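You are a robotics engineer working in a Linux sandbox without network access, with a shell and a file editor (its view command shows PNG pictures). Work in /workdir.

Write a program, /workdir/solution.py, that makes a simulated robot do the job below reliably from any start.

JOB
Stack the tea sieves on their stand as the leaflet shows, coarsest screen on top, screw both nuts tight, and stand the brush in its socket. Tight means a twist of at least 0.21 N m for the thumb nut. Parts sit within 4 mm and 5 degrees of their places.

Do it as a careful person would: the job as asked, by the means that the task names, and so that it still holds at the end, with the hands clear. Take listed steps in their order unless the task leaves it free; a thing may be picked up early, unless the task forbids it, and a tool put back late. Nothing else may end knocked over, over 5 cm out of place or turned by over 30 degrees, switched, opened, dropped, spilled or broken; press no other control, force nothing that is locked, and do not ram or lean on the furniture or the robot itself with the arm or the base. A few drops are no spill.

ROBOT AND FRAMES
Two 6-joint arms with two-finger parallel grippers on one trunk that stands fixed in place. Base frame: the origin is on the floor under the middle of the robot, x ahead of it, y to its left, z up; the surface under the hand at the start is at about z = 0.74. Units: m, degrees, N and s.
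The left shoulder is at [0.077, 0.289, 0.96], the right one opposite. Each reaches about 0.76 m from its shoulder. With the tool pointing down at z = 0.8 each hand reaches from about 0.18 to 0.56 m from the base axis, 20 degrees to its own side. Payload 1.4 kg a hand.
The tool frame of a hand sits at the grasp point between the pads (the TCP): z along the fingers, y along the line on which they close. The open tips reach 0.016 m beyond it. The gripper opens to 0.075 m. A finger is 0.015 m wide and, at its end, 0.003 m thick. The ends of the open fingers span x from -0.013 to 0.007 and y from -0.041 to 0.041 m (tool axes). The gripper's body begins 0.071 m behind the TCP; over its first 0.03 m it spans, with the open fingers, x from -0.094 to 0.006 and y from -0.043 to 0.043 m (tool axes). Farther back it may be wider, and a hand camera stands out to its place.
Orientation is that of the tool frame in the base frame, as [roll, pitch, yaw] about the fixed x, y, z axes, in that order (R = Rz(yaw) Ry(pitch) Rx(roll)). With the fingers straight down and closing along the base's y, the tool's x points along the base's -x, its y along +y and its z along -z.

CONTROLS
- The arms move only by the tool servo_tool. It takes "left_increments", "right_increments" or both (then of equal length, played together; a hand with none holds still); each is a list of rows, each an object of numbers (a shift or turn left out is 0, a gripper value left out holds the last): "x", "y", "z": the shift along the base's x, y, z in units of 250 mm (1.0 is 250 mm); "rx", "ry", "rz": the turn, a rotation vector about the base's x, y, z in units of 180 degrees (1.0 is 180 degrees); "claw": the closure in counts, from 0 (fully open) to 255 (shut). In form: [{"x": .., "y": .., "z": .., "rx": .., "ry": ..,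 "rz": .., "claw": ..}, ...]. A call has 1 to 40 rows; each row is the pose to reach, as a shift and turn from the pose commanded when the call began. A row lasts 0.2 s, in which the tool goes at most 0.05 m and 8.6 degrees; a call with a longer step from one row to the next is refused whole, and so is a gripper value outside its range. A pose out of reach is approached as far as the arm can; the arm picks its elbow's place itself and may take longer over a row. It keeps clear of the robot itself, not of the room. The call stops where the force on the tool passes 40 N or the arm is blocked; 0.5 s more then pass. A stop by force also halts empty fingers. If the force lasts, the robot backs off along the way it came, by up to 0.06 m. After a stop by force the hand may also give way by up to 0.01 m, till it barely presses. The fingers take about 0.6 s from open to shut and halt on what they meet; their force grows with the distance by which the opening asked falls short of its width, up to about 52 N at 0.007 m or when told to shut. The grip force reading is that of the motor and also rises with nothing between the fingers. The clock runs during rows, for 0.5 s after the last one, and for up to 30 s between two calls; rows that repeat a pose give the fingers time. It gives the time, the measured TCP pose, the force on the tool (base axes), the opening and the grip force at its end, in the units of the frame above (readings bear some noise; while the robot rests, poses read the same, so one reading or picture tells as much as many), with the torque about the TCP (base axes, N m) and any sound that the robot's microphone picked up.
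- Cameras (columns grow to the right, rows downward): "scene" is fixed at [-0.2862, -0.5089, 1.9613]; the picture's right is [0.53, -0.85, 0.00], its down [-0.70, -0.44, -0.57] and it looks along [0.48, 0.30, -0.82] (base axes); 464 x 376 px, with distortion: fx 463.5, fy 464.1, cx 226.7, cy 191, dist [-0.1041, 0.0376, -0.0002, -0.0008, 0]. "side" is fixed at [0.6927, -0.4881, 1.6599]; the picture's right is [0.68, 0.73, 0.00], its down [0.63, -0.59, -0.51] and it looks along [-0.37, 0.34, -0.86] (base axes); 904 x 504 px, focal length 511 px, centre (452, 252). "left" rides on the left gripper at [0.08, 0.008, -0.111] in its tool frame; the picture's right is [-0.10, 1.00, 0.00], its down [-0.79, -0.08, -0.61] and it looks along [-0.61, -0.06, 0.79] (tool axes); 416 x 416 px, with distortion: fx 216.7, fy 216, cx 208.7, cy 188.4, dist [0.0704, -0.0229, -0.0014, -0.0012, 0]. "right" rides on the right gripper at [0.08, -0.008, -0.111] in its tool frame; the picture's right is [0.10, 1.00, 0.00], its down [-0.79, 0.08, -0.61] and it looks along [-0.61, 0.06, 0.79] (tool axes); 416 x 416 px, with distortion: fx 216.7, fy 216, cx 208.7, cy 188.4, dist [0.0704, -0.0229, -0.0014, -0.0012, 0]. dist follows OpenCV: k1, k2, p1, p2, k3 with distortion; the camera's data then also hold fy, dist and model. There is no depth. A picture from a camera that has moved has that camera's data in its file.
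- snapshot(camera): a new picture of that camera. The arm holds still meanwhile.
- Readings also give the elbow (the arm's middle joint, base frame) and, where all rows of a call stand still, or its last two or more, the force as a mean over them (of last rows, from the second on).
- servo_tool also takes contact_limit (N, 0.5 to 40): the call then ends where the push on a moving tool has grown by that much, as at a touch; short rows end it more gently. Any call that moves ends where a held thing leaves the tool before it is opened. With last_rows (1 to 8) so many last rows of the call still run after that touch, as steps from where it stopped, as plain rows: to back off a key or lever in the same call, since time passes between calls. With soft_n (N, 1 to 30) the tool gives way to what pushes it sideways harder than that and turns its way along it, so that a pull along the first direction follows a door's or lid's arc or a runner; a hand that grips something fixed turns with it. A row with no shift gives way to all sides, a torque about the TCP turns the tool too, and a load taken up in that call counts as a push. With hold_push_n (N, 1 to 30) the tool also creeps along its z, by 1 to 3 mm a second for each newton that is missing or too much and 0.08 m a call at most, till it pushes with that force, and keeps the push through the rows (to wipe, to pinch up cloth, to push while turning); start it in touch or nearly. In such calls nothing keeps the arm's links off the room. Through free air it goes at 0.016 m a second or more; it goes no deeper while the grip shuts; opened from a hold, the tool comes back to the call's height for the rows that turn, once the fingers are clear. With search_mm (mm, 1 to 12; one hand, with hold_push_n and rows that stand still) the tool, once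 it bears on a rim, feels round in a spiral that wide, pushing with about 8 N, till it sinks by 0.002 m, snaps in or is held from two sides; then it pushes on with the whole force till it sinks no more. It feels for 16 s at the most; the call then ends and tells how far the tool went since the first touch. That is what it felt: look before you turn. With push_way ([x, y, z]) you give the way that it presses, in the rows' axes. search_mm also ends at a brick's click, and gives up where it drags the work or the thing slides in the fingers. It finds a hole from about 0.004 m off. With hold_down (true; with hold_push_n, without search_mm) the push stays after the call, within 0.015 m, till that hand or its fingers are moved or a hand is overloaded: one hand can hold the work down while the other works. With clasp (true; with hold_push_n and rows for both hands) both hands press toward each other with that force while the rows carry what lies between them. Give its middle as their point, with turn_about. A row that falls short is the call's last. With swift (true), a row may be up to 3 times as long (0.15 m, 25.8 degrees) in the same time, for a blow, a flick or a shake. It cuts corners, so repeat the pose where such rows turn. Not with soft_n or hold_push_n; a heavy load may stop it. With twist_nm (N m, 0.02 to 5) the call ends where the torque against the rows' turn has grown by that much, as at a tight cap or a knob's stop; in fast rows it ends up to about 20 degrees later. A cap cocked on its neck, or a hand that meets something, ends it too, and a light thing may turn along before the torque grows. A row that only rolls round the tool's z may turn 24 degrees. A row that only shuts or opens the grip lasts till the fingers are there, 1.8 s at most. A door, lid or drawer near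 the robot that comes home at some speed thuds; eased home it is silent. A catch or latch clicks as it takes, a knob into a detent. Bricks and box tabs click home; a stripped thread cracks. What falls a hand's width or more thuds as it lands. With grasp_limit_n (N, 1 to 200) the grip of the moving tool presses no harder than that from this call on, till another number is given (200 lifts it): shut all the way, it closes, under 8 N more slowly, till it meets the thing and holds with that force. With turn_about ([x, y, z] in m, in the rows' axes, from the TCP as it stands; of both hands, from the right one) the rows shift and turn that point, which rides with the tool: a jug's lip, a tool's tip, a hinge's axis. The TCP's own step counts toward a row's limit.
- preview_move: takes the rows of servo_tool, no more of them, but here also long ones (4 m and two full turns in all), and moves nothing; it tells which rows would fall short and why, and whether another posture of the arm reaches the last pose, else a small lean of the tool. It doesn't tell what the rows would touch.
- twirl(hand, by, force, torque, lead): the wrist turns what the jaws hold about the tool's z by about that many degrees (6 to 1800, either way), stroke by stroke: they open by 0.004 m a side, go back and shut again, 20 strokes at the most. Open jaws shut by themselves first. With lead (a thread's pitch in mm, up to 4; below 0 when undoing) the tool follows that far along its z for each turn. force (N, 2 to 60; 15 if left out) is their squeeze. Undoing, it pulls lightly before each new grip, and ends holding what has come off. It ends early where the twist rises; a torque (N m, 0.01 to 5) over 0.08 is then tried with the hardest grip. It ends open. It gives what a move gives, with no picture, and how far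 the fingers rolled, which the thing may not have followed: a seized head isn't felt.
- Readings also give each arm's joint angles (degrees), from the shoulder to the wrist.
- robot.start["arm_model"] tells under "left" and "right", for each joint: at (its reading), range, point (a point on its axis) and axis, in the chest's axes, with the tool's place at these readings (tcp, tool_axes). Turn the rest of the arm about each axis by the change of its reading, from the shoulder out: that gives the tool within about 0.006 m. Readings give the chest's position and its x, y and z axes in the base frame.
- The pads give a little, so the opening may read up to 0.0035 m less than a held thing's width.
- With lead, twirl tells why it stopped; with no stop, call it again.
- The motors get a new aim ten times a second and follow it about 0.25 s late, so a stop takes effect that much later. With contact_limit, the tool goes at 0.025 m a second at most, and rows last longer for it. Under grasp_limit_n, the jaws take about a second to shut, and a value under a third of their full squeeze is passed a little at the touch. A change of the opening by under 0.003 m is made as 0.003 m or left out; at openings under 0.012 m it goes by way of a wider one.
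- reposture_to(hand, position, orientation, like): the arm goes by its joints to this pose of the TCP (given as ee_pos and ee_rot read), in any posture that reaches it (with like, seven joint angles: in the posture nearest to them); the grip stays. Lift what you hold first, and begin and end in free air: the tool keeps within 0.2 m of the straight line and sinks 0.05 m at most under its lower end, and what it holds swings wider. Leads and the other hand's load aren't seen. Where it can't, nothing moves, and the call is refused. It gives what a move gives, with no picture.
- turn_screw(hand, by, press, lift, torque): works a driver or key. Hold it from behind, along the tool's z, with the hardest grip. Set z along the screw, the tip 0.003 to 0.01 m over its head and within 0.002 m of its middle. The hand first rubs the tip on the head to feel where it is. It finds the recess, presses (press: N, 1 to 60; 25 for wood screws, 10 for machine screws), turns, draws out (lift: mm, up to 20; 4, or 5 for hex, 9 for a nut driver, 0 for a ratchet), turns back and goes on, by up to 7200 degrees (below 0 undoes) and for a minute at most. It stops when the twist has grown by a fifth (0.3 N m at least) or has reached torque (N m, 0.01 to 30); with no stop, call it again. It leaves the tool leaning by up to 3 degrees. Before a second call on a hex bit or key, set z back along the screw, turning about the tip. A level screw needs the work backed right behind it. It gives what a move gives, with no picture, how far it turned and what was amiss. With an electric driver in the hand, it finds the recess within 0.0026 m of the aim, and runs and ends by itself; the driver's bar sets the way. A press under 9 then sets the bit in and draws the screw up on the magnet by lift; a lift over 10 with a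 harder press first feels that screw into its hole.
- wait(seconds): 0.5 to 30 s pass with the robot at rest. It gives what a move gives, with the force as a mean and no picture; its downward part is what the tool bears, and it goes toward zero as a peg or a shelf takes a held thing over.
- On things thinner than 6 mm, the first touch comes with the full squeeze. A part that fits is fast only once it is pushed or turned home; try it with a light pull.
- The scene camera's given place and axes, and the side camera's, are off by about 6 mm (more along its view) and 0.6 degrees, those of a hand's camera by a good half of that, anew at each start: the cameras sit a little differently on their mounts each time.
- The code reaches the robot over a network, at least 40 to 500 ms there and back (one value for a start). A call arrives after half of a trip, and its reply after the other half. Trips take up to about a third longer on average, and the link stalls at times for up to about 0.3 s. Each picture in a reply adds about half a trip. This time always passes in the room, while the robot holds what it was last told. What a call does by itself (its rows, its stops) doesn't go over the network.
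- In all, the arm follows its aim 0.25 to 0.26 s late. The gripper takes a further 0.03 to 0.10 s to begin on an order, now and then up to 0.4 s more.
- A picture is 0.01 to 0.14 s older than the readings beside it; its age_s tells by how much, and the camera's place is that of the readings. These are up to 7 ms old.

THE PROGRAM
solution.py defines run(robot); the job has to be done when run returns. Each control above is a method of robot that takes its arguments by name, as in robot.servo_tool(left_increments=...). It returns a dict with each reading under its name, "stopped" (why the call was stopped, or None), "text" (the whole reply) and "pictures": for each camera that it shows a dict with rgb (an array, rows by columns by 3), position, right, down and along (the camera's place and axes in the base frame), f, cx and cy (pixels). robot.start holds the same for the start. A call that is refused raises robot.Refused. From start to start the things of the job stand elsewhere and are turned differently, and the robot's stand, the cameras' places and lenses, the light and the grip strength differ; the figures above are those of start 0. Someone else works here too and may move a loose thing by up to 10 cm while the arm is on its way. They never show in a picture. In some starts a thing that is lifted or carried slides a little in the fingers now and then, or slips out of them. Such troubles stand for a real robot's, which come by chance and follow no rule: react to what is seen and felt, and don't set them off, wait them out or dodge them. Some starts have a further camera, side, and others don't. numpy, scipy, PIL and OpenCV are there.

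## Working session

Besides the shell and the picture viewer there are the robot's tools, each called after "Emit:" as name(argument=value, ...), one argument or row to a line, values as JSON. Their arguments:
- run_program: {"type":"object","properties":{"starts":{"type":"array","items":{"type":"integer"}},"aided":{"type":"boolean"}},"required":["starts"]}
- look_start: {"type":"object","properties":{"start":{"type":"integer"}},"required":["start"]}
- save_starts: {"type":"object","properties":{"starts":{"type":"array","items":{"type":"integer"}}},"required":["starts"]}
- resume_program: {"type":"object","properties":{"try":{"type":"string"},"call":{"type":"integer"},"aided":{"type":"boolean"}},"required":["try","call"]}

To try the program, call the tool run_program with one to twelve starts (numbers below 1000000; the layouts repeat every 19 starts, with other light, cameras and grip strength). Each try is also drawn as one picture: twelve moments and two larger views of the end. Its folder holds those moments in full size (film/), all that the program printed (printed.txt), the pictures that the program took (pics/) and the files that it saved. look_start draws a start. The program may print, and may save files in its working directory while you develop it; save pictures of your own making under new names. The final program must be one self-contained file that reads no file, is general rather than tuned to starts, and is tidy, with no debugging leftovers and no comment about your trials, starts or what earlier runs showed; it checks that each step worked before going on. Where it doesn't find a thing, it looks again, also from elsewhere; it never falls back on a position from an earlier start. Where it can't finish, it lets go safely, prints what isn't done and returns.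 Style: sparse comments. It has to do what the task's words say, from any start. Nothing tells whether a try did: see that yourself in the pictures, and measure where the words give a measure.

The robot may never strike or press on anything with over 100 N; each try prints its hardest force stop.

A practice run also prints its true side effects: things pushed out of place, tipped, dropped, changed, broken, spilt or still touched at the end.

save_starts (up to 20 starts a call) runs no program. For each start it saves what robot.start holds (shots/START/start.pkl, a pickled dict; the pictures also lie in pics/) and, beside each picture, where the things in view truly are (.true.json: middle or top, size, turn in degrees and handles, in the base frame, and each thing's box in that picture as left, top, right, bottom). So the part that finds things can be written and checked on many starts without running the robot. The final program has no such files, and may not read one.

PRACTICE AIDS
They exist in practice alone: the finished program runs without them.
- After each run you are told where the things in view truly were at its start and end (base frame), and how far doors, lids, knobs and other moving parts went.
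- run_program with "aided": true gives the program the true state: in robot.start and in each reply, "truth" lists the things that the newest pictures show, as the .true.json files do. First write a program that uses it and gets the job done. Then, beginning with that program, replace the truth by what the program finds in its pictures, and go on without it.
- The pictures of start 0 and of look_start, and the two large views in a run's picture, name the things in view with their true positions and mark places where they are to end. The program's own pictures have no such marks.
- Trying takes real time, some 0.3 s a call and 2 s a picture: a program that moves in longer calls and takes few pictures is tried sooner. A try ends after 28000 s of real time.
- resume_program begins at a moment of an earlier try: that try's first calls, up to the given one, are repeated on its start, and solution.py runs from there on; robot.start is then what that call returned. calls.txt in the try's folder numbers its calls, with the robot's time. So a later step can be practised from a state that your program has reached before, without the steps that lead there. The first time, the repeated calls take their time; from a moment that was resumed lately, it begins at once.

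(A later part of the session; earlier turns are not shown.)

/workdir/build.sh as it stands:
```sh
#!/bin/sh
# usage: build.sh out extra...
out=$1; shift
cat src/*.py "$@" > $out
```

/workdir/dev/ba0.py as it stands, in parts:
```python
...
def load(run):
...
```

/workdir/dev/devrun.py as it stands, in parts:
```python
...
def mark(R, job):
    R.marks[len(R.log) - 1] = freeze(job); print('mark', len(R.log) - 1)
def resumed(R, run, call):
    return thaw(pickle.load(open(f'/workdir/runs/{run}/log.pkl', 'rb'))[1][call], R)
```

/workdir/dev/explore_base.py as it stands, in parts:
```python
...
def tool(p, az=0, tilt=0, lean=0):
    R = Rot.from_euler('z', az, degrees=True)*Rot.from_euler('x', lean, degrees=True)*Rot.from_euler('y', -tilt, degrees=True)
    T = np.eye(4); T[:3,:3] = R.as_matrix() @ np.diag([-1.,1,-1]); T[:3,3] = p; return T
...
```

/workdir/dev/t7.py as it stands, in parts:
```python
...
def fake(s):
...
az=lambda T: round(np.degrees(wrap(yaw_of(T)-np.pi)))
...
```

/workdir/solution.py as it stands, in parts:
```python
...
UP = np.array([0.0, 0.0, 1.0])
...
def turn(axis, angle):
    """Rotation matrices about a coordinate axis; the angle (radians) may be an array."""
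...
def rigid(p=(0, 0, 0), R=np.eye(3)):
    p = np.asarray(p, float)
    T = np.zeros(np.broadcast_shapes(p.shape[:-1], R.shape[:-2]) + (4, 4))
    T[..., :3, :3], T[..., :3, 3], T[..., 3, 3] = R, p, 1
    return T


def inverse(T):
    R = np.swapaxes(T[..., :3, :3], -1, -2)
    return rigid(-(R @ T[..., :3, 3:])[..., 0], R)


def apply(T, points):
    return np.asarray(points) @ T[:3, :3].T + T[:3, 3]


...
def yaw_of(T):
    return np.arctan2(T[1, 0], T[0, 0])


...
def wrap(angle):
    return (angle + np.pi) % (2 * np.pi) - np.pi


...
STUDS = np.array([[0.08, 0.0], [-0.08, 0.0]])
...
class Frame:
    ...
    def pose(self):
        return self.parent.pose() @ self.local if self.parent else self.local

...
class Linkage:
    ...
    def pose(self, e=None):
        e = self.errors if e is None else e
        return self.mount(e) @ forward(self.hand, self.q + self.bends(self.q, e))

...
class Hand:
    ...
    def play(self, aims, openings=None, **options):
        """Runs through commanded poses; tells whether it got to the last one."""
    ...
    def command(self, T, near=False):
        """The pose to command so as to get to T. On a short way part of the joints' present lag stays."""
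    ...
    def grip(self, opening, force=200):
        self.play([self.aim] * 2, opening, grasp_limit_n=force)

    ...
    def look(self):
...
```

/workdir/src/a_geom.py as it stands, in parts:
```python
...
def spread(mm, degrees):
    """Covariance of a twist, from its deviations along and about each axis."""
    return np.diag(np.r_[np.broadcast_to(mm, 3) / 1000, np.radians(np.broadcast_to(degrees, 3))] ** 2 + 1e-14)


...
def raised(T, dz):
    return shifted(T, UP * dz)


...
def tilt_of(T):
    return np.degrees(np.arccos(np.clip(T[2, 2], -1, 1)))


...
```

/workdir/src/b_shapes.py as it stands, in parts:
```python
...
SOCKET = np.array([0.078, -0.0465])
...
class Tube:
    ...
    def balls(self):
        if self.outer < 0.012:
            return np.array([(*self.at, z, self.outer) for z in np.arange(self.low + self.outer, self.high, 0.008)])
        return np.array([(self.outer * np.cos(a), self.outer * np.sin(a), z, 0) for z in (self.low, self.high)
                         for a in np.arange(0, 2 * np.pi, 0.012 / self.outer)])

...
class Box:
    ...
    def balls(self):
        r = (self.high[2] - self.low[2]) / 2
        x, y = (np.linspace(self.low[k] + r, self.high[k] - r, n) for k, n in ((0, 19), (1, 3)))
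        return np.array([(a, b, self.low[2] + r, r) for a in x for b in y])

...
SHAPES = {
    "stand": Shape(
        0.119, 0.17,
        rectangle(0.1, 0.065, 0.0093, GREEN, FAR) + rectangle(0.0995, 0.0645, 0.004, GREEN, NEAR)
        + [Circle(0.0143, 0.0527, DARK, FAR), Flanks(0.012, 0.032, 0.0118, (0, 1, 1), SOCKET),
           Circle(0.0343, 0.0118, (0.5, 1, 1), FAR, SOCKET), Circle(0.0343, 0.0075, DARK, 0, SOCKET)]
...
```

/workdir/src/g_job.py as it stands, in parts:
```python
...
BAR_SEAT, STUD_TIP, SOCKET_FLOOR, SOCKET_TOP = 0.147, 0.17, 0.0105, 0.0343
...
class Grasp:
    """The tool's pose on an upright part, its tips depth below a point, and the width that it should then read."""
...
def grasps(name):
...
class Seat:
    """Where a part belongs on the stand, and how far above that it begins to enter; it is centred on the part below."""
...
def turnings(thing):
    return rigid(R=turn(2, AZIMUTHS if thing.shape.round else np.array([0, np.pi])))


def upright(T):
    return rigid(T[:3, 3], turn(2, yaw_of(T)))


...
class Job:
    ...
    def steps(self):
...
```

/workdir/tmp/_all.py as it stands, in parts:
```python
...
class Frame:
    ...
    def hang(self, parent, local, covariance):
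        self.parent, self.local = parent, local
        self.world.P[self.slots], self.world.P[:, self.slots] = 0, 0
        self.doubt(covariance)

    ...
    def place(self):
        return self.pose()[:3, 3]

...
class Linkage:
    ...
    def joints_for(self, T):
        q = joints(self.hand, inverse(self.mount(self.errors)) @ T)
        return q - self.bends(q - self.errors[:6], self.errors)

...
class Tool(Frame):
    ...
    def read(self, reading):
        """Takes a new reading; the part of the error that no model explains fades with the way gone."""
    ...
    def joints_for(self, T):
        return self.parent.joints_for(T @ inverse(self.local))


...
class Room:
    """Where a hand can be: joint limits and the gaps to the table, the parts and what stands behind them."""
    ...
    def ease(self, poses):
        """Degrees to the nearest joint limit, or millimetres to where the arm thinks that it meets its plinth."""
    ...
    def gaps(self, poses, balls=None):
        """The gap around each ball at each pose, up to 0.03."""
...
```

```bash
cd /workdir; head -24 runs/015_start0/printed.txt | cut -c1-230; ls runs/015_start0; python - <<'E'
import pickle
LOG,M=pickle.load(open('runs/015_start0/log.pkl','rb'))
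print([t for t in LOG[-1][2]['truth'] if 'nut' in t['name'] or 'stand' in t['name'] or 'bar' in t['name'] or 'lid' in t['name']])
print([ (k,[t['foot_top_z'] for t in LOG[k][2]['truth'] if 'nut' in t['name'] and t['centre'][2]>.85]) for k in range(2,31,4)])
E
```

```text
[[-120. -110. -100.  -90.  -80.  -70.  -60.  -50.  -40.  -30.  -20.  -10.
     0.   10.   20.   30.   40.   50.   60.   70.   80.   90.  100.  110.
   120.]
 [ -59.  -52.  -43.  -33.  -22.  -12.   -2.    1.   15.   26.   34.   39.
    41.   40.   35.   27.   16.    3.   -1.  -11.  -21.  -31.  -41.  -50.
   -58.]
 [   8.    8.    8.    8.    8.    8.    9.    9.    9.    9.    8.    8.
     8.    8.    8.    8.    8.    8.    8.    8.    8.    8.    8.    9.
     9.]]
-40 40
press 436.0 [([0.461, -0.069, 0.911], 120.0, 0)] az 0 [ -0.8   0.6 163.5] [-3.5, 3.3, -0.2] [-0.22, 0.0, -0.02] 0.0283 None [([0.464, 0.011], -92.0)] []
first 438.0 [([0.461, -0.069, 0.911], 82.0, 0)] az -39 [ -1.   -0.7 163.2] [-11.7, 7.9, -3.1] [-0.05, -0.08, 0.09] 0.0283 None [([0.464, 0.011], -92.0)] []
  open 439.4 [([0.461, -0.069, 0.911], 81.0, 0)] az -40 [  1.4  -1.2 161.2] [-1.1, 1.2, -0.3] [0.0, 0.0, -0.01] 0.0424 None [([0.464, 0.011], -92.0)] []
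  back 442.5 [([0.461, -0.069, 0.911], 81.0, 0)] az 40 [  0.7   1.3 166. ] [-5.6, 7.4, -2.5] [-0.07, -0.01, -0.08] 0.0424 None [([0.464, 0.011], -92.0)] []
  shut 444.7 [([0.461, -0.069, 0.911], 81.0, 0)] az 40 [  0.6   0.6 163.4] [0.8, -0.3, -0.2] [0.0, 0.0, 0.01] 0.0294 None [([0.464, 0.011], -92.0)] []
turn 447.8 [([0.461, -0.069, 0.911], 2.0, 0)] az -39 [  0.2   0.8 161.9] [-8.3, 5.9, 0.1] [-0.03, -0.04, 0.09] 0.0294 None [([0.464, 0.011], -92.0)] []
mark 6
  open 449.2 [([0.461, -0.069, 0.911], 2.0, 0)] az -40 [ -0.2   0.1 162. ] [0.3, -0.6, 0.7] [0.05, 0.03, 0.04] 0.0424 None [([0.464, 0.011], -92.0)] []
  back 452.2 [([0.461, -0.069, 0.911], 2.0, 0)] az 40 [  1.    0.6 165.5] [-9.7, 11.1, -3.6] [-0.06, -0.01, -0.1] 0.0424 None [([0.464, 0.011], -92.0)] []
  shut 454.3 [([0.461, -0.069, 0.911], 2.0, 0)] az 40 [  0.6   0.5 162. ] [2.4, -2.0, 0.5] [-0.09, 0.11, -0.02] 0.0295 None [([0.464, 0.011], -92.0)] []
turn 457.3 [([0.461, -0.069, 0.911], -76.0, 0)] az -39 [  0.3  -0.  161.7] [-3.4, 2.9, 0.2] [-0.02, 0.1, 0.1] 0.0295 None [([0.464, 0.011], -92.0)] []
mark 10
  open 458.5 [([0.461, -0.069, 0.911], -76.0, 0)] az -39 [ -1.1  -0.  159.1] [1.1, -1.2, 0.4] [0.01, 0.04, 0.02] 0.0424 None [([0.464, 0.011], -92.0)] []
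  back 461.8 [([0.461, -0.069, 0.911], -76.0, 0)] az 40 [  0.7   0.4 164.3] [6.7, -7.6, 2.8] [0.05, 0.07, -0.11] 0.0424 None [([0.464, 0.011], -92.0)] []
calls.txt
film
film.png
log.pkl
printed.txt
solution.py
[{'name': 'sieve stand', 'centre': [0.464, 0.011, 0.825], 'size': [0.2, 0.13, 0.17], 'yaw': -92.0, 'tilt': 0, 'foot_top_z': [0.74, 0.91]}, {'name': 'sieve lid', 'centre': [0.466, 0.01, 0.891], 'size': [0.102, 0.102, 0.034], 'yaw': 141.0, 'tilt': 0, 'foot_top_z': [0.874, 0.908]}, {'name': 'clamp bar', 'centre': [0.463, 0.012, 0.891], 'size': [0.192, 0.038, 0.01], 'yaw': -92.0, 'tilt': 0, 'foot_top_z': [0.886, 0.896]}, {'name': 'thumb nut', 'centre': [0.253, 0.032, 0.752], 'size': [0.03, 0.03, 0.016], 'yaw': 88.0, 'tilt': 0, 'foot_top_z': [0.744, 0.76]}, {'name': 'thumb nut', 'centre': [0.461, -0.069, 0.909], 'size': [0.03, 0.03, 0.016], 'yaw': -112.0, 'tilt': 0, 'foot_top_z': [0.901, 0.917]}]
[(2, [[0.903, 0.919]]), (6, [[0.903, 0.919]]), (10, [[0.903, 0.919]]), (14, [[0.902, 0.919]]), (18, [[0.902, 0.918]]), (22, [[0.902, 0.918]]), (26, [[0.902, 0.918]]), (30, [[0.901, 0.917]])]
```

View /workdir/runs/015_start0/film.png

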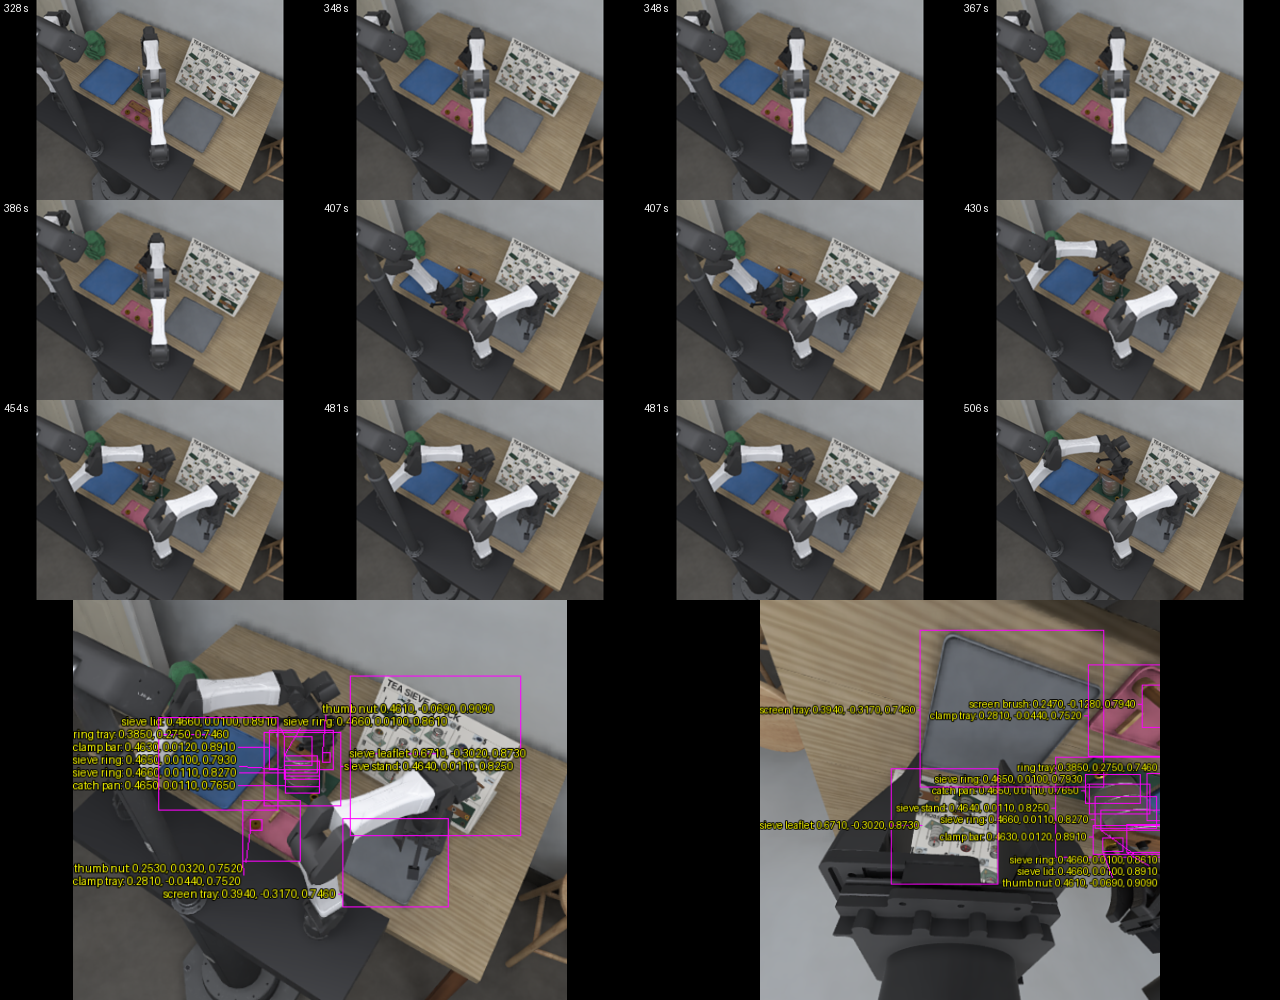

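```bash
cd /workdir
cat > dev/m4.py <<'E'
def main(R):
    np.set_printoptions(precision=2, suppress=True)
    nut0 = resumed(R, '014_start0', 69).world.things[10]; grip = inverse(nut0.local); nut0 = nut0.pose()
    job = resumed(R, '015_start0', 30); t = job.world.things; nut = t[10]
    hand = job.hands[0]; h = hand.name
    axis = apply(job.stand.pose(), [*STUDS[0], 0])
    def at(a, z): return rigid(axis + UP * z, turn(2, yaw_of(nut0) + np.radians(a))) @ grip
    lo, hi = -42, 42
    def tell(w):
        tr = hand.reply['truth']; n = [x for x in tr if 'nut' in x['name'] and x['centre'][2] > .85][0]; N = hand.pose() @ inverse(grip)
        print(w, hand.reply['t'], n['foot_top_z'][0], n['yaw'], 'az %.0f' % np.degrees(wrap(yaw_of(N) - yaw_of(nut0))), np.round((N[:3, 3] - axis) * 1e3, 1), 'M', hand.reply[h + '_wrist_torque'], hand.tool.opening, hand.reply[h + '_grasp_force'], (hand.reply['stopped'] or '')[:90], [(x['centre'][:2], x['yaw']) for x in tr if 'stand' in x['name']], *[hand.reply[k] for k in hand.reply if 'sound' in k or 'hear' in k])
    arc = lambda a, b, z, step=8: [hand.command(at(x, z)) for x in np.linspace(a, b, int(abs(b - a) / step) + 2)[1:]]
    now = lo; stops = 0
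    for k in range(24):
        z = max(.157, .1605 - k * .0003)
        way = [hand.aim] + arc(now, hi, z); hand.play(way, 0.044, grasp_limit_n=200)
        way = [hand.aim] + arc(hi, lo, z)
        ok = hand.play(way, 0.027, twist_nm=0.2); tell('turn %d' % k)
        now = lo if ok else np.degrees(wrap(yaw_of(hand.pose() @ inverse(grip)) - yaw_of(nut0)))
        mark(R, job); stops += not ok
        if stops == 3: break
E
./build.sh solution.py dev/devrun.py dev/spy.py dev/m4.py; tail -1 runs/015_start0/calls.txt
```

```text
280 506.0 s servo_tool
```

Emit:
resume_program(
  try="015_start0",
  call=280,
  aided=true,
)

```text
start 0: the program ran to its end; ended at 690 s after 48 calls; force stops 0; side effects: sieve nut1 is still touched; picture: runs/016_start0/film.png
truly, at the start (base frame, m): sieve stand middle [0.464, 0.011, 0.825], turned -92.0 degrees; catch pan middle [0.451, 0.341, 0.759], turned 90.0 degrees; sieve ring middle [0.319, 0.341, 0.765], turned 90.0 degrees; fine screen middle [0.33, -0.378, 0.756], turned 89.0 degrees; sieve ring middle [0.319, 0.209, 0.765], turned 90.0 degrees; medium screen middle [0.458, -0.255, 0.756], turned 109.0 degrees; sieve ring middle [0.451, 0.209, 0.765], turned 90.0 degrees; coarse screen middle [0.333, -0.252, 0.756], turned 129.0 degrees; sieve lid middle [0.454, -0.38, 0.761], turned 89.0 degrees; clamp bar middle [0.304, -0.043, 0.761], turned -92.0 degrees; screen brush middle [0.245, -0.126, 0.794], turned 88.0 degrees; thumb nut middle [0.252, 0.034, 0.752], turned 88.0 degrees; thumb nut middle [0.25, -0.036, 0.752], turned 88.0 degrees; clamp tray middle [0.279, -0.042, 0.752], turned -92.0 degrees; ring tray middle [0.385, 0.275, 0.746], turned -90.0 degrees; screen tray middle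 [0.394, -0.317, 0.746], turned -91.0 degrees
truly, at the end (base frame, m): sieve stand middle [0.464, 0.011, 0.825], turned -92.0 degrees; catch pan middle [0.465, 0.011, 0.765], turned 10.0 degrees; sieve ring middle [0.466, 0.011, 0.827], turned 6.0 degrees; sieve ring middle [0.466, 0.01, 0.861], turned 62.0 degrees; sieve ring middle [0.465, 0.01, 0.793], turned 49.0 degrees; sieve lid middle [0.466, 0.01, 0.891], turned 141.0 degrees; clamp bar middle [0.463, 0.012, 0.891], turned -92.0 degrees; screen brush middle [0.247, -0.128, 0.794], turned 88.0 degrees; thumb nut middle [0.253, 0.032, 0.752], turned 88.0 degrees; thumb nut middle [0.461, -0.069, 0.904], turned 117.0 degrees; clamp tray middle [0.281, -0.044, 0.752], turned -92.0 degrees; screen tray middle [0.394, -0.317, 0.746], turned -91.0 degrees; sieve leaflet middle [0.671, -0.302, 0.873], turned -96.0 degrees; ring tray middle [0.385, 0.275, 0.746], turned -90.0 degrees
11.7  [([0.464, 0.011], -92.0)]
mark 12
turn 6 561.5 0.899 32.0 az -41 [  0.7   1.2 157.9] M [0.08, 0.01, 0.12] 0.0293 15.1  [([0.464, 0.011], -92.0)]
mark 14
turn 7 569.3 0.899 -50.0 az -41 [  1.    0.6 161. ] M [0.13, 0.11, 0.13] 0.0293 14.4  [([0.464, 0.011], -92.0)]
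mark 16
turn 8 577.0 0.899 -129.0 az -42 [ -1.    1.8 159.3] M [-0.01, 0.03, 0.09] 0.0288 7.7  [([0.464, 0.011], -92.0)]
mark 18
turn 9 584.6 0.899 147.0 az -41 [ -0.5   1.1 157. ] M [0.06, 0.05, 0.14] 0.0291 11.3  [([0.464, 0.011], -92.0)]
mark 20
turn 10 592.5 0.898 64.0 az -42 [ -0.   1. 157.] M [-0.02, -0.04, 0.16] 0.0294 15.1  [([0.464, 0.011], -92.0)]
mark 22
turn 11 600.3 0.898 -18.0 az -42 [  1.    0.3 159.1] M [0.02, -0.02, 0.16] 0.0293 14.7  [([0.464, 0.011], -92.0)]
mark 24
turn 12 607.9 0.898 -99.0 az -41 [ -0.4   2.6 156.4] M [0.14, 0.13, 0.14] 0.0288 8.9  [([0.464, 0.011], -92.0)]
mark 26
turn 13 615.6 0.897 177.0 az -41 [ -0.6   1.1 154.8] M [0.0, 0.14, 0.12] 0.0293 12.6  [([0.464, 0.011], -92.0)]
mark 28
turn 14 623.3 0.897 94.0 az -41 [ -0.7   2.7 156.7] M [0.13, 0.11, 0.13] 0.0294 15.1  [([0.464, 0.011], -92.0)]
mark 30
turn 15 630.9 0.897 13.0 az -41 [ -1.3   2.3 153.7] M [0.02, 0.03, 0.12] 0.0293 14.3  [([0.464, 0.011], -92.0)]
mark 32
turn 16 638.7 0.897 -69.0 az -41 [ -0.2  -1.  158.2] M [0.1, 0.17, 0.02] 0.0288 8.5  [([0.464, 0.011], -92.0)]
mark 34
turn 17 646.6 0.896 -153.0 az -42 [ -0.3   1.  158. ] M [0.02, -0.01, 0.12] 0.0291 12.2  [([0.464, 0.011], -92.0)]
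mark 36
turn 18 654.5 0.896 124.0 az -41 [  1.    0.9 159.2] M [0.15, 0.18, 0.12] 0.0294 14.9  [([0.464, 0.011], -92.0)]
mark 38
turn 19 662.7 0.896 118.0 az -41 [ -0.7   1.  159.2] M [-0.03, -0.02, 0.24] 0.029 13.6  [([0.464, 0.011], -92.0)]
mark 40
turn 20 670.1 0.896 117.0 az -13 [ -0.3  -0.9 156.9] M [0.01, 0.1, -0.1] 0.0293 14.7 stopped in row 10 (left hand): the torque grew by the amount asked; the commanded pose is  [([0.464, 0.011], -92.0)]
mark 42
turn 21 677.5 0.896 117.0 az -40 [ -1.6   3.9 155.1] M [0.0, -0.01, 0.21] 0.029 13.5  [([0.464, 0.011], -92.0)]
mark 44
turn 22 684.8 0.896 117.0 az -14 [  9.1 -10.1 163.3] M [-0.07, -0.02, -0.06] 0.0264 0.0 stopped in row 9 (left hand): the held thing left the tool; the commanded pose is now the  [([0.464, 0.011], -92.0)]
mark 46
turn 23 689.9 0.896 117.0 az 23 [ -1.1   2.1 156.9] M [-0.02, -0.11, -0.01] 0.0286 12.1 stopped in row 5 (left hand): the torque grew by the amount asked; the commanded pose is n [([0.464, 0.011], -92.0)]
mark 48
calls 48 real 685
```

```bash
cd /workdir
cat > dev/m4.py <<'E'
def main(R):
    np.set_printoptions(precision=2, suppress=True)
    nut0 = resumed(R, '014_start0', 69).world.things[10]; grip = inverse(nut0.local); nut0 = nut0.pose()
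    job = resumed(R, '016_start0', 40); t = job.world.things; nut = t[10]
    hand = job.hands[0]; h = hand.name
    axis = apply(job.stand.pose(), [*STUDS[0], 0])
    def at(a, z): return rigid(axis + UP * z, turn(2, yaw_of(nut0) + np.radians(a))) @ grip
    def tell(w):
        tr = hand.reply['truth']; n = [x for x in tr if 'nut' in x['name'] and x['centre'][2] > .85][0]; N = hand.pose() @ inverse(grip)
        print(w, n['yaw'], 'az %.1f' % np.degrees(wrap(yaw_of(N) - yaw_of(nut0))), np.round((N[:3, 3] - axis) * 1e3, 1), 'M', hand.reply[h + '_wrist_torque'], hand.tool.opening, hand.reply[h + '_grasp_force'], (hand.reply['stopped'] or '')[30:70], [(*x['centre'][:2], x['yaw']) for x in tr if 'stand' in x['name']], *[hand.reply[k] for k in hand.reply if 'sound' in k or 'hear' in k])
    arc = lambda a, b, z, step=8: [hand.command(at(x, z)) for x in np.linspace(a, b, int(abs(b - a) / step) + 2)[1:]]
    z = .155
    way = [hand.aim] + arc(-42, 20, z); hand.play(way + way[-1:], 0.044); tell('back')
    hand.play([hand.aim] * 2, 0); tell('shut')
    for a in range(18, -22, -2):
        hand.play([hand.command(at(a, z))] * 2); tell('cmd %d' % a)
    hand.grip(0.044); tell('open'); hand.look(); mark(R, job)
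E
./build.sh solution.py dev/devrun.py dev/spy.py dev/m4.py; sed -n 320p runs/016_start0/calls.txt
```

```text
320 662.7 s servo_tool
```

Emit:
resume_program(
  try="016_start0",
  call=320,
  aided=true,
)

```text
start 0: the program ran to its end; ended at 694 s after 24 calls; force stops 0; side effects: none; picture: runs/017_start0/film.png
truly, at the start (base frame, m): sieve stand middle [0.464, 0.011, 0.825], turned -92.0 degrees; catch pan middle [0.451, 0.341, 0.759], turned 90.0 degrees; sieve ring middle [0.319, 0.341, 0.765], turned 90.0 degrees; fine screen middle [0.33, -0.378, 0.756], turned 89.0 degrees; sieve ring middle [0.319, 0.209, 0.765], turned 90.0 degrees; medium screen middle [0.458, -0.255, 0.756], turned 109.0 degrees; sieve ring middle [0.451, 0.209, 0.765], turned 90.0 degrees; coarse screen middle [0.333, -0.252, 0.756], turned 129.0 degrees; sieve lid middle [0.454, -0.38, 0.761], turned 89.0 degrees; clamp bar middle [0.304, -0.043, 0.761], turned -92.0 degrees; screen brush middle [0.245, -0.126, 0.794], turned 88.0 degrees; thumb nut middle [0.252, 0.034, 0.752], turned 88.0 degrees; thumb nut middle [0.25, -0.036, 0.752], turned 88.0 degrees; clamp tray middle [0.279, -0.042, 0.752], turned -92.0 degrees; ring tray middle [0.385, 0.275, 0.746], turned -90.0 degrees; screen tray middle [0.394, -0.317, 0.746], turned -91.0 degrees
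truly, at the end (base frame, m): sieve stand middle [0.464, 0.011, 0.825], turned -92.0 degrees; catch pan middle [0.465, 0.011, 0.765], turned 10.0 degrees; sieve ring middle [0.466, 0.011, 0.827], turned 6.0 degrees; sieve ring middle [0.466, 0.01, 0.861], turned 62.0 degrees; sieve ring middle [0.465, 0.01, 0.793], turned 49.0 degrees; sieve lid middle [0.466, 0.01, 0.891], turned 141.0 degrees; clamp bar middle [0.463, 0.012, 0.891], turned -92.0 degrees; screen brush middle [0.247, -0.128, 0.794], turned 88.0 degrees; thumb nut middle [0.253, 0.032, 0.752], turned 88.0 degrees; thumb nut middle [0.461, -0.069, 0.904], turned 101.0 degrees; clamp tray middle [0.281, -0.044, 0.752], turned -92.0 degrees; screen tray middle [0.394, -0.317, 0.746], turned -91.0 degrees; sieve leaflet middle [0.671, -0.302, 0.873], turned -96.0 degrees; ring tray middle [0.385, 0.275, 0.746], turned -90.0 degrees
back 118.0 az 19.9 [  0.4  -0.  158.5] M [-0.04, -0.06, -0.07] 0.0439 0.0  [(0.464, 0.011, -92.0)]
shut 117.0 az 19.9 [  0.7   0.3 158.1] M [0.17, -0.07, 0.01] 0.0285 51.5  [(0.464, 0.011, -92.0)]
cmd 18 117.0 az 19.5 [  1.1   0.5 157.9] M [0.17, -0.06, 0.23] 0.0283 51.7  [(0.464, 0.011, -92.0)]
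cmd 16 115.0 az 17.9 [  1.2   0.6 158. ] M [-0.13, 0.09, 0.3] 0.0283 51.9  [(0.464, 0.011, -92.0)]
cmd 14 114.0 az 16.2 [  1.5   1.2 158. ] M [-0.05, 0.05, 0.35] 0.0283 51.9  [(0.464, 0.011, -92.0)]
cmd 12 112.0 az 14.6 [  1.5   1.1 157.8] M [-0.18, -0.11, 0.38] 0.0283 52.4  [(0.464, 0.011, -92.0)]
cmd 10 110.0 az 12.7 [  1.2   0.8 157.8] M [-0.24, 0.06, 0.43] 0.0283 51.6  [(0.464, 0.011, -92.0)]
cmd 8 109.0 az 11.3 [  1.    0.7 157.8] M [-0.12, 0.1, 0.44] 0.0283 51.9  [(0.464, 0.011, -92.0)]
cmd 6 107.0 az 9.5 [  1.2   0.8 157.8] M [-0.21, 0.0, 0.47] 0.0283 51.8  [(0.464, 0.011, -92.0)]
cmd 4 105.0 az 7.5 [  1.4   1.  157.7] M [-0.13, -0.05, 0.56] 0.0283 52.1  [(0.464, 0.011, -92.0)]
cmd 2 104.0 az 5.9 [  1.2   0.8 157.8] M [-0.06, 0.04, 0.63] 0.0285 52.5  [(0.464, 0.011, -92.0)]
cmd 0 103.0 az 4.0 [  0.6   0.4 158.5] M [0.02, 0.23, 0.59] 0.0285 52.5  [(0.464, 0.011, -92.0)]
cmd -2 103.0 az 1.3 [ -0.6  -1.1 157.5] M [-0.19, -0.03, 0.42] 0.0286 51.6  [(0.464, 0.011, -92.0)]
cmd -4 102.0 az -0.8 [  0.8  -0.1 157.7] M [-0.09, 0.06, 0.47] 0.0288 52.1  [(0.464, 0.011, -92.0)]
cmd -6 102.0 az -2.7 [  1.1   0.1 157.9] M [-0.11, 0.07, 0.48] 0.029 51.7  [(0.464, 0.011, -92.0)]
cmd -8 102.0 az -5.1 [  1.   -0.1 157.9] M [-0.06, 0.05, 0.42] 0.029 52.0  [(0.464, 0.011, -92.0)]
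cmd -10 102.0 az -7.6 [  0.8   0.1 157.9] M [0.02, 0.0, 0.41] 0.029 51.9  [(0.464, 0.011, -92.0)]
cmd -12 102.0 az -9.7 [  0.7   0.  157.7] M [-0.08, 0.04, 0.34] 0.0288 52.3  [(0.464, 0.011, -92.0)]
cmd -14 101.0 az -11.7 [  0.7  -0.1 157.9] M [-0.09, 0.1, 0.25] 0.0286 52.0  [(0.464, 0.011, -92.0)]
cmd -16 101.0 az -14.3 [  0.6   0.1 158.1] M [-0.03, 0.14, 0.2] 0.0286 51.8  [(0.464, 0.011, -92.0)]
cmd -18 101.0 az -17.0 [  0.2   0.4 158. ] M [0.02, 0.14, 0.15] 0.0283 52.6  [(0.464, 0.011, -92.0)]
cmd -20 101.0 az -18.5 [  0.1   0.2 157.9] M [-0.06, 0.08, 0.16] 0.0283 51.7  [(0.464, 0.011, -92.0)]
open 101.0 az -19.5 [ -0.4  -0.5 158.1] M [-0.01, -0.02, 0.06] 0.0442 0.0  [(0.464, 0.011, -92.0)]
mark 24
calls 24 real 223
```

```bash
cd /workdir
for d in runs/004_* runs/007_* runs/009_*; do echo $d $(stat -c %y $d/solution.py | cut -c12-19) $(stat -c %y $d/log.pkl | cut -c12-19) $(tail -1 $d/printed.txt | cut -c1-60) $(tail -1 $d/calls.txt) $(ls $d/pics 2>/dev/null | head -1) $(stat -c %y $d/pics/* 2>/dev/null| sort | sed -n '1p;$p' | cut -c12-19); done; nproc
```

```text
runs/004_start0 13:33:09 13:33:59 21 24.4 s snapshot 000_left.json 00:00:00 00:00:00
runs/004_start16 13:33:11 13:34:02 21 25.4 s snapshot 000_left.json 00:00:00 00:00:00
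runs/004_start17 13:33:11 13:33:50 21 17.7 s snapshot 000_left.json 00:00:00 00:00:00
runs/004_start2 13:33:40 13:34:36 21 29.9 s snapshot 000_left.json 00:00:00 00:00:00
runs/004_start3 13:33:39 13:34:25 21 22.8 s snapshot 000_left.json 00:00:00 00:00:00
runs/004_start5 13:33:36 13:34:28 21 26.1 s snapshot 000_left.json 00:00:00 00:00:00
runs/004_start8 13:33:39 13:34:20 21 18.4 s snapshot 000_left.json 00:00:00 00:00:00
runs/004_start9 13:33:11 13:33:56 21 22.0 s snapshot 000_left.json 00:00:00 00:00:00
runs/007_start0 14:38:26 14:41:25 calls 55 real 178 55 105.5 s snapshot 000_left.json 00:00:00 00:00:00
runs/007_start12 14:38:26 14:42:19 calls 109 real 232 109 197.0 s snapshot 000_left.json 00:00:00 00:00:00
runs/009_start0 15:12:54 15:22:21 calls 203 real 565 203 371.9 s snapshot 000_left.json 00:00:00 00:00:00
runs/009_start12 15:12:55 15:16:39 calls 86 real 223 86 144.7 s servo_tool 000_left.json 00:00:00 00:00:00
2
```

```bash
cd /workdir; cat > dev/t8.py <<'E'
import sys
sys.argv=sys.argv[:1]; __name__='x'
exec(open('/workdir/dev/t7.py').read())
for s in (5,8,9,11,2,15,18):
    job,w=fake(s); T=w.things
    for t,seat in list(job.steps())[:8]: t.shape=SHAPES[t.name]; t.hang(w.stand,seat.local,spread(1,1))
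    bar=T[9]; print('== layout',s,'stand',w.stand.place(),round(np.degrees(yaw_of(w.stand.pose()))),'bar',bar.place(),round(np.degrees(yaw_of(bar.pose()))))
    for hand in job.hands:
        room=Room(w,hand.name,.056,without=(bar,)); room0=Room(w,hand.name,.056)
        for roll in (0,4,8,12):
            best=[]
            for g in grasps('bar'):
              for yaw in (0,np.pi):
                for sg in (1,-1):
                    P=w.stand.pose()@rigid((0,0,.146),turn(2,yaw)@turn(0,np.radians(roll*sg)))@g.pose
                    e=[room.ease(raised(P[None],h))[0] for h in (0.01,.028,.048)]
                    e0=max(min(room0.ease(raised((bar.pose()@rigid(R=turn(2,y))@g.pose)[None],h))[0] for h in (0,.04)) for y in (0,np.pi))
                    best.append((min(e[:2]+[e0]),e,e0,round(180-tilt_of(g.pose)),round(g.pose[0,3]*1e3),az(P),np.degrees(hand.tool.joints_for(raised(P,.028))).round()))
            b=max(best,key=lambda b:b[0])
            if b[0]>-15: print(' ',hand.name,'roll',roll,np.round(b[1]),round(b[2]),*b[3:])
E
OMP_NUM_THREADS=1 python dev/t8.py
```

```text
== layout 5 stand [0.59 0.02 0.74] -82 bar [0.46 0.05 0.76] -89
  left roll 0 [-0. -1. -2.] 49 42 -29 -82 [-18.  73.   6.  79.  37.  56.]
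  left roll 4 [ 4. -0. -0.] 49 42 -29 -86 [-19.  70.  13.  73.  35.  57.]
  left roll 8 [19. 13.  5.] 49 42 -29 -89 [-19.  57.  39.  56.  33.  57.]
  left roll 12 [34. 27. 19.] 49 42 -29 -93 [-20.  51.  51.  47.  32.  58.]
  right roll 4 [-10. -13. -17.] 53 42 -29 102 [ 22.  83. -12.  93. -40. -72.]
  right roll 8 [-5. -6. -9.] 53 42 -29 105 [ 22.  79.  -4.  85. -39. -72.]
  right roll 12 [-1. -2. -4.] 53 42 -29 109 [ 22.  75.   3.  78. -38. -72.]
== layout 8 stand [0.56 0.15 0.74] -92 bar [0.4  0.15 0.76] -86
  left roll 0 [ 3. -4. -8.] 48 42 16 -92 [-9. 69. 12. 92. 42. 80.]
  left roll 4 [18. 12.  4.] 48 42 16 -96 [-9. 56. 39. 75. 41. 80.]
  left roll 8 [27. 23. 18.] 48 42 16 -99 [-10.  49.  52.  65.  41.  80.]
  left roll 12 [36. 32. 27.] 48 42 16 -103 [-10.  43.  62.  56.  40.  80.]
  right roll 4 [-10. -13. -16.] 57 42 -29 92 [ 36.  84. -12.  76. -30. -45.]
  right roll 8 [ -5.  -7. -10.] 57 42 -29 95 [ 36.  81.  -5.  71. -28. -46.]
  right roll 12 [-2. -4. -5.] 57 42 -29 99 [ 37.  78.   0.  65. -25. -47.]
== layout 9 stand [ 0.53 -0.06  0.74] -91 bar [ 0.4  -0.06  0.76] -85
  left roll 0 [ 2. -0. -1.] 58 42 -29 -91 [-28.  70.  12.  76.  37.  55.]
  left roll 4 [16. 10.  2.] 58 42 -29 -95 [-29.  58.  36.  60.  35.  55.]
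  left roll 8 [31. 24. 16.] 58 42 -29 -98 [-30.  51.  49.  51.  33.  56.]
  left roll 12 [46. 39. 31.] 58 42 -29 -102 [-30.  47.  58.  43.  31.  56.]
  right roll 0 [29. 25. 19.] 48 42 -9 89 [ 18.  48.  52.  63. -39. -65.]
  right roll 4 [37. 33. 29.] 49 42 16 93 [ 21.  45.  58.  55. -37. -62.]
  right roll 8 [45. 41. 36.] 49 42 16 96 [ 22.  41.  66.  47. -36. -62.]
  right roll 12 [51. 48. 43.] 49 42 16 100 [ 22.  37.  73.  40. -34. -62.]
== layout 11 stand [0.55 0.12 0.74] -92 bar [0.41 0.09 0.76] -90
  left roll 0 [14.  8. -1.] 49 42 -9 -92 [-11.  57.  35.  80.  41.  78.]
  left roll 4 [26. 21. 15.] 50 42 16 -96 [-14.  51.  48.  67.  40.  74.]
  left roll 8 [34. 30. 25.] 50 42 16 -99 [-15.  45.  59.  58.  39.  74.]
  left roll 12 [42. 38. 34.] 50 42 16 -103 [-15.  40.  67.  50.  38.  74.]
  right roll 0 [-4. -5. -8.] 56 42 -29 88 [ 32.  78.  -3.  77. -34. -47.]
  right roll 4 [-1. -2. -4.] 56 42 -29 92 [ 33.  75.   3.  71. -31. -48.]
  right roll 8 [-0. -0. -1.] 56 42 -29 95 [ 34.  72.   9.  65. -29. -48.]
  right roll 12 [ 9.  3. -0.] 56 42 -29 99 [ 34.  64.  27.  54. -27. -49.]
== layout 2 stand [0.56 0.16 0.74] -83 bar [0.41 0.14 0.76] -90
  left roll 0 [24. 20. 13.] 48 42 16 -83 [-9. 52. 46. 68. 40. 68.]
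  left roll 4 [33. 29. 24.] 48 42 16 -87 [-10.  46.  57.  59.  39.  68.]
  left roll 8 [40. 37. 32.] 48 42 16 -90 [-10.  41.  65.  51.  38.  68.]
  left roll 12 [48. 44. 39.] 48 42 16 -94 [-11.  37.  73.  44.  36.  68.]
  right roll 8 [-11. -13. -17.] 59 42 -29 104 [ 36.  84. -12.  79. -33. -56.]
  right roll 12 [ -5.  -7. -10.] 59 42 -29 108 [ 36.  81.  -5.  72. -31. -56.]
== layout 15 stand [ 0.53 -0.01  0.74] -88 bar [ 0.41 -0.01  0.76] -90
  left roll 0 [21. 14.  6.] 52 42 -29 -88 [-24.  55.  40.  63.  37.  57.]
  left roll 4 [36. 29. 21.] 52 42 -29 -92 [-24.  49.  52.  54.  36.  57.]
  left roll 8 [45. 41. 36.] 52 42 -29 -95 [-25.  44.  61.  47.  34.  58.]
  left roll 12 [52. 48. 44.] 52 42 -29 -99 [-25.  41.  68.  40.  32.  58.]
  right roll 0 [16. 10.  1.] 51 42 -29 92 [ 21.  57.  36.  71. -40. -65.]
  right roll 4 [32. 25. 17.] 51 42 -29 96 [ 21.  50.  49.  61. -38. -65.]
  right roll 8 [40. 36. 28.] 52 42 -9 99 [ 24.  47.  56.  52. -36. -63.]
  right roll 12 [48. 44. 36.] 54 42 16 103 [ 27.  45.  61.  44. -33. -60.]
== layout 18 stand [0.55 0.03 0.74] -85 bar [0.41 0.04 0.76] -90
  left roll 0 [26. 19. 11.] 50 42 -29 -85 [-19.  53.  45.  63.  38.  59.]
  left roll 4 [38. 34. 26.] 50 42 -29 -89 [-20.  47.  55.  54.  36.  59.]
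  left roll 8 [45. 41. 37.] 50 42 -29 -92 [-20.  43.  63.  47.  34.  59.]
  left roll 12 [52. 48. 44.] 50 42 -29 -96 [-21.  39.  71.  40.  33.  60.]
  right roll 0 [-1. -2. -4.] 54 42 -29 95 [ 24.  74.   4.  86. -40. -65.]
  right roll 4 [-0. -0. -1.] 54 42 -29 99 [ 24.  70.  11.  79. -38. -65.]
  right roll 8 [16.  9.  1.] 54 42 -29 102 [ 25.  58.  35.  63. -37. -65.]
  right roll 12 [32. 25. 17.] 54 42 -29 106 [ 25.  51.  49.  52. -35. -65.]
```

```bash
cd /workdir; cat > dev/t9.py <<'E'
import sys
sys.argv=sys.argv[:1]; __name__='x'
exec(open('/workdir/dev/t7.py').read())
for s in (3,16):
    job,w=fake(s); T=w.things
    for t,seat in list(job.steps())+[(T[10+k],Seat(w.stand,.156,.011,STUDS[k])) for k in (0,1)]: t.shape=SHAPES[t.name]; t.hang(w.stand,seat.local,spread(1,1))
    b=T[12]; seat=Seat(w.stand,SOCKET_FLOOR,SOCKET_TOP-SOCKET_FLOOR,SOCKET); print('== layout',s,'stand',w.stand.place(),round(np.degrees(yaw_of(w.stand.pose()))),'brush',b.place(),'socket',seat.pose()[:3,3],[T[k].place() for k in (10,11)])
    for hand in job.hands:
        room=Room(w,hand.name,.03,without=(b,)); room0=Room(w,hand.name,.03)
        for top in (.06,.072):
          for tilt in (-20,0,20,30,42,48,54,60,70):
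            g=Grasp((0,0,top),.016,tilt,.0136)
            out=[]
            for rm,base,hs in ((room0,upright(b.pose()),(0,.04)),(room,seat.pose(),(0,.025,.04))):
                P=base@turnings(b)@g.pose
                e=np.min([rm.ease(raised(P,h)) for h in hs],0); gp=np.min([rm.gaps(raised(P,h))[:,rm.balls[:,2]<-.03].min(1) for h in hs],0)*1e3
                k=np.argmax(np.minimum(e,gp)); out.append((az(P[k]),round(e[k]),round(gp[k])))
            if min(out[1][1:])>-8: print(hand.name,top,tilt,out)
E
OMP_NUM_THREADS=1 python dev/t9.py
```

```text
== layout 3 stand [0.51 0.1  0.74] 91 brush [ 0.3  -0.01  0.74] socket [0.56 0.18 0.75] [array([0.51, 0.18, 0.9 ]), array([0.51, 0.03, 0.9 ])]
left 0.06 -20 [(-1, 11, 9), (81, 9, -2)]
left 0.06 0 [(-71, 30, 6), (51, -5, -7)]
left 0.06 60 [(-91, 21, 11), (-89, 23, -7)]
left 0.06 70 [(-81, 10, -13), (-79, 19, -7)]
left 0.072 -20 [(-1, 9, 9), (81, 6, -2)]
left 0.072 0 [(-71, 28, 6), (51, -7, -5)]
left 0.072 54 [(-61, 13, 13), (-89, 21, -7)]
left 0.072 60 [(-111, 30, 15), (-89, 21, -7)]
left 0.072 70 [(-81, 10, -1), (-89, 16, -3)]
== layout 16 stand [0.45 0.1  0.74] 3 brush [ 0.2  -0.05  0.74] socket [0.53 0.06 0.75] [array([0.53, 0.11, 0.9 ]), array([0.37, 0.1 , 0.9 ])]
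left 0.06 -20 [(32, 24, 9), (-127, 2, -5)]
left 0.06 0 [(-18, 12, 6), (-117, -5, -5)]
left 0.06 48 [(-138, 11, 7), (53, 1, -6)]
left 0.06 54 [(-128, 12, 9), (53, -2, -4)]
left 0.06 60 [(-128, 15, 11), (53, -5, -4)]
left 0.072 -20 [(32, 25, 9), (-127, -2, -5)]
left 0.072 0 [(-18, 17, 6), (-127, -6, -6)]
left 0.072 48 [(-148, 21, 12), (53, -3, -4)]
left 0.072 54 [(-138, 22, 13), (53, -4, -4)]
left 0.072 60 [(-138, 25, 15), (53, -6, -2)]
left 0.072 70 [(-128, 19, -1), (43, 19, -7)]
right 0.06 42 [(142, 7, 6), (83, 24, -2)]
right 0.06 48 [(132, 9, 7), (83, 42, 4)]
right 0.06 54 [(122, 9, 9), (73, 54, 5)]
right 0.06 60 [(132, 12, 11), (73, 50, 9)]
right 0.06 70 [(92, -11, -13), (53, 43, -7)]
right 0.072 42 [(132, 12, 10), (93, 0, 1)]
right 0.072 48 [(132, 15, 12), (83, 39, 7)]
right 0.072 54 [(122, 13, 13), (73, 54, 10)]
right 0.072 60 [(122, 16, 15), (73, 50, 13)]
right 0.072 70 [(102, -1, -1), (63, 50, 5)]
```

View /workdir/shots/3/pics/000_scene.png

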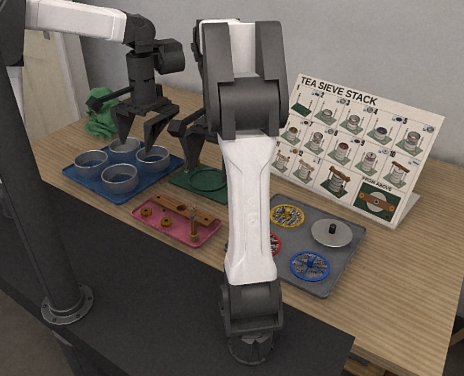

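```bash
cd /workdir; python - <<'E'
import json,glob,numpy as np
for s in range(19):
    tr={}
    for f in glob.glob(f'shots/{s}/pics/*.true.json'):
        d=json.load(open(f)); d=d if isinstance(d,list) else d['things']
        for t in d: tr[(t['name'],round(t['centre'][0],2),round(t['centre'][1],2))]=t
    T=list(tr.values())
    st=[t for t in T if 'stand' in t['name']]; lf=[t for t in T if 'leaflet' in t['name']]
    parts=[t for t in T if 'tray' not in t['name'] and 'leaflet' not in t['name']]
    def corners(t):
        a=np.radians(t['yaw']); R=np.array([[np.cos(a),-np.sin(a)],[np.sin(a),np.cos(a)]])
        return np.array([t['centre'][:2]+R@(np.array(t['size'][:2])*[i,j]/2) for i in(1,-1) for j in (1,-1)])
    out=''
    if lf:
        c=corners(lf[0]); c=c[np.argsort(c[:,0])[:2]]; out=f"leaflet front {np.round(c,3).tolist()} size {lf[0]['size']} tilt {lf[0]['tilt']}"
    print(s,'stand',st and (st[0]['centre'][:2],st[0]['yaw']),'maxx %.3f'%max(t['centre'][0] for t in parts),out,sorted({t['name'] for t in T if not any(k in t['name'] for k in ('sieve','screen','tray','nut','bar','pan'))}))
E
```

```text
0 stand ([0.464, 0.011], -92.0) maxx 0.464  []
1 stand ([0.442, 0.083], -93.0) maxx 0.464  []
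2 stand ([0.556, 0.157], -83.0) maxx 0.556  []
3 stand ([0.512, 0.105], 91.0) maxx 0.512  []
4 stand ([0.443, 0.03], -85.0) maxx 0.453  []
5 stand ([0.593, 0.024], -82.0) maxx 0.601  []
6 stand ([0.429, 0.137], -93.0) maxx 0.455  []
7 stand ([0.501, 0.154], -83.0) maxx 0.501  []
8 stand ([0.562, 0.155], -92.0) maxx 0.562  []
9 stand ([0.527, -0.062], -91.0) maxx 0.667  ['green t-shirt']
10 stand ([0.49, 0.033], -82.0) maxx 0.506  []
11 stand ([0.547, 0.115], -92.0) maxx 0.551  []
12 stand ([0.458, 0.045], -92.0) maxx 0.458  []
13 stand ([0.438, 0.019], -85.0) maxx 0.457  []
14 stand ([0.442, 0.023], -93.0) maxx 0.451  []
15 stand ([0.533, -0.012], -88.0) maxx 0.566  []
16 stand ([0.453, 0.101], 3.0) maxx 0.453  []
17 stand ([0.503, -0.043], -89.0) maxx 0.516  []
18 stand ([0.547, 0.028], -85.0) maxx 0.551  []
```

```bash
cd /workdir; python - <<'E'
import cv2,numpy as np,glob
ims=[]
for s in range(19):
    im=cv2.imread(f'shots/{s}/pics/000_scene.png'); im=cv2.resize(im,(348,282)); im=(255*(im/255)**.75).astype(np.uint8)
    cv2.putText(im,str(s),(5,20),0,.7,(0,255,255),2); ims.append(im)
ims.append(ims[0]*0)
cv2.imwrite('tmp/a.png',np.vstack([np.hstack(ims[k:k+5]) for k in range(0,20,5)]))
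E
```

```text
(no output)
```

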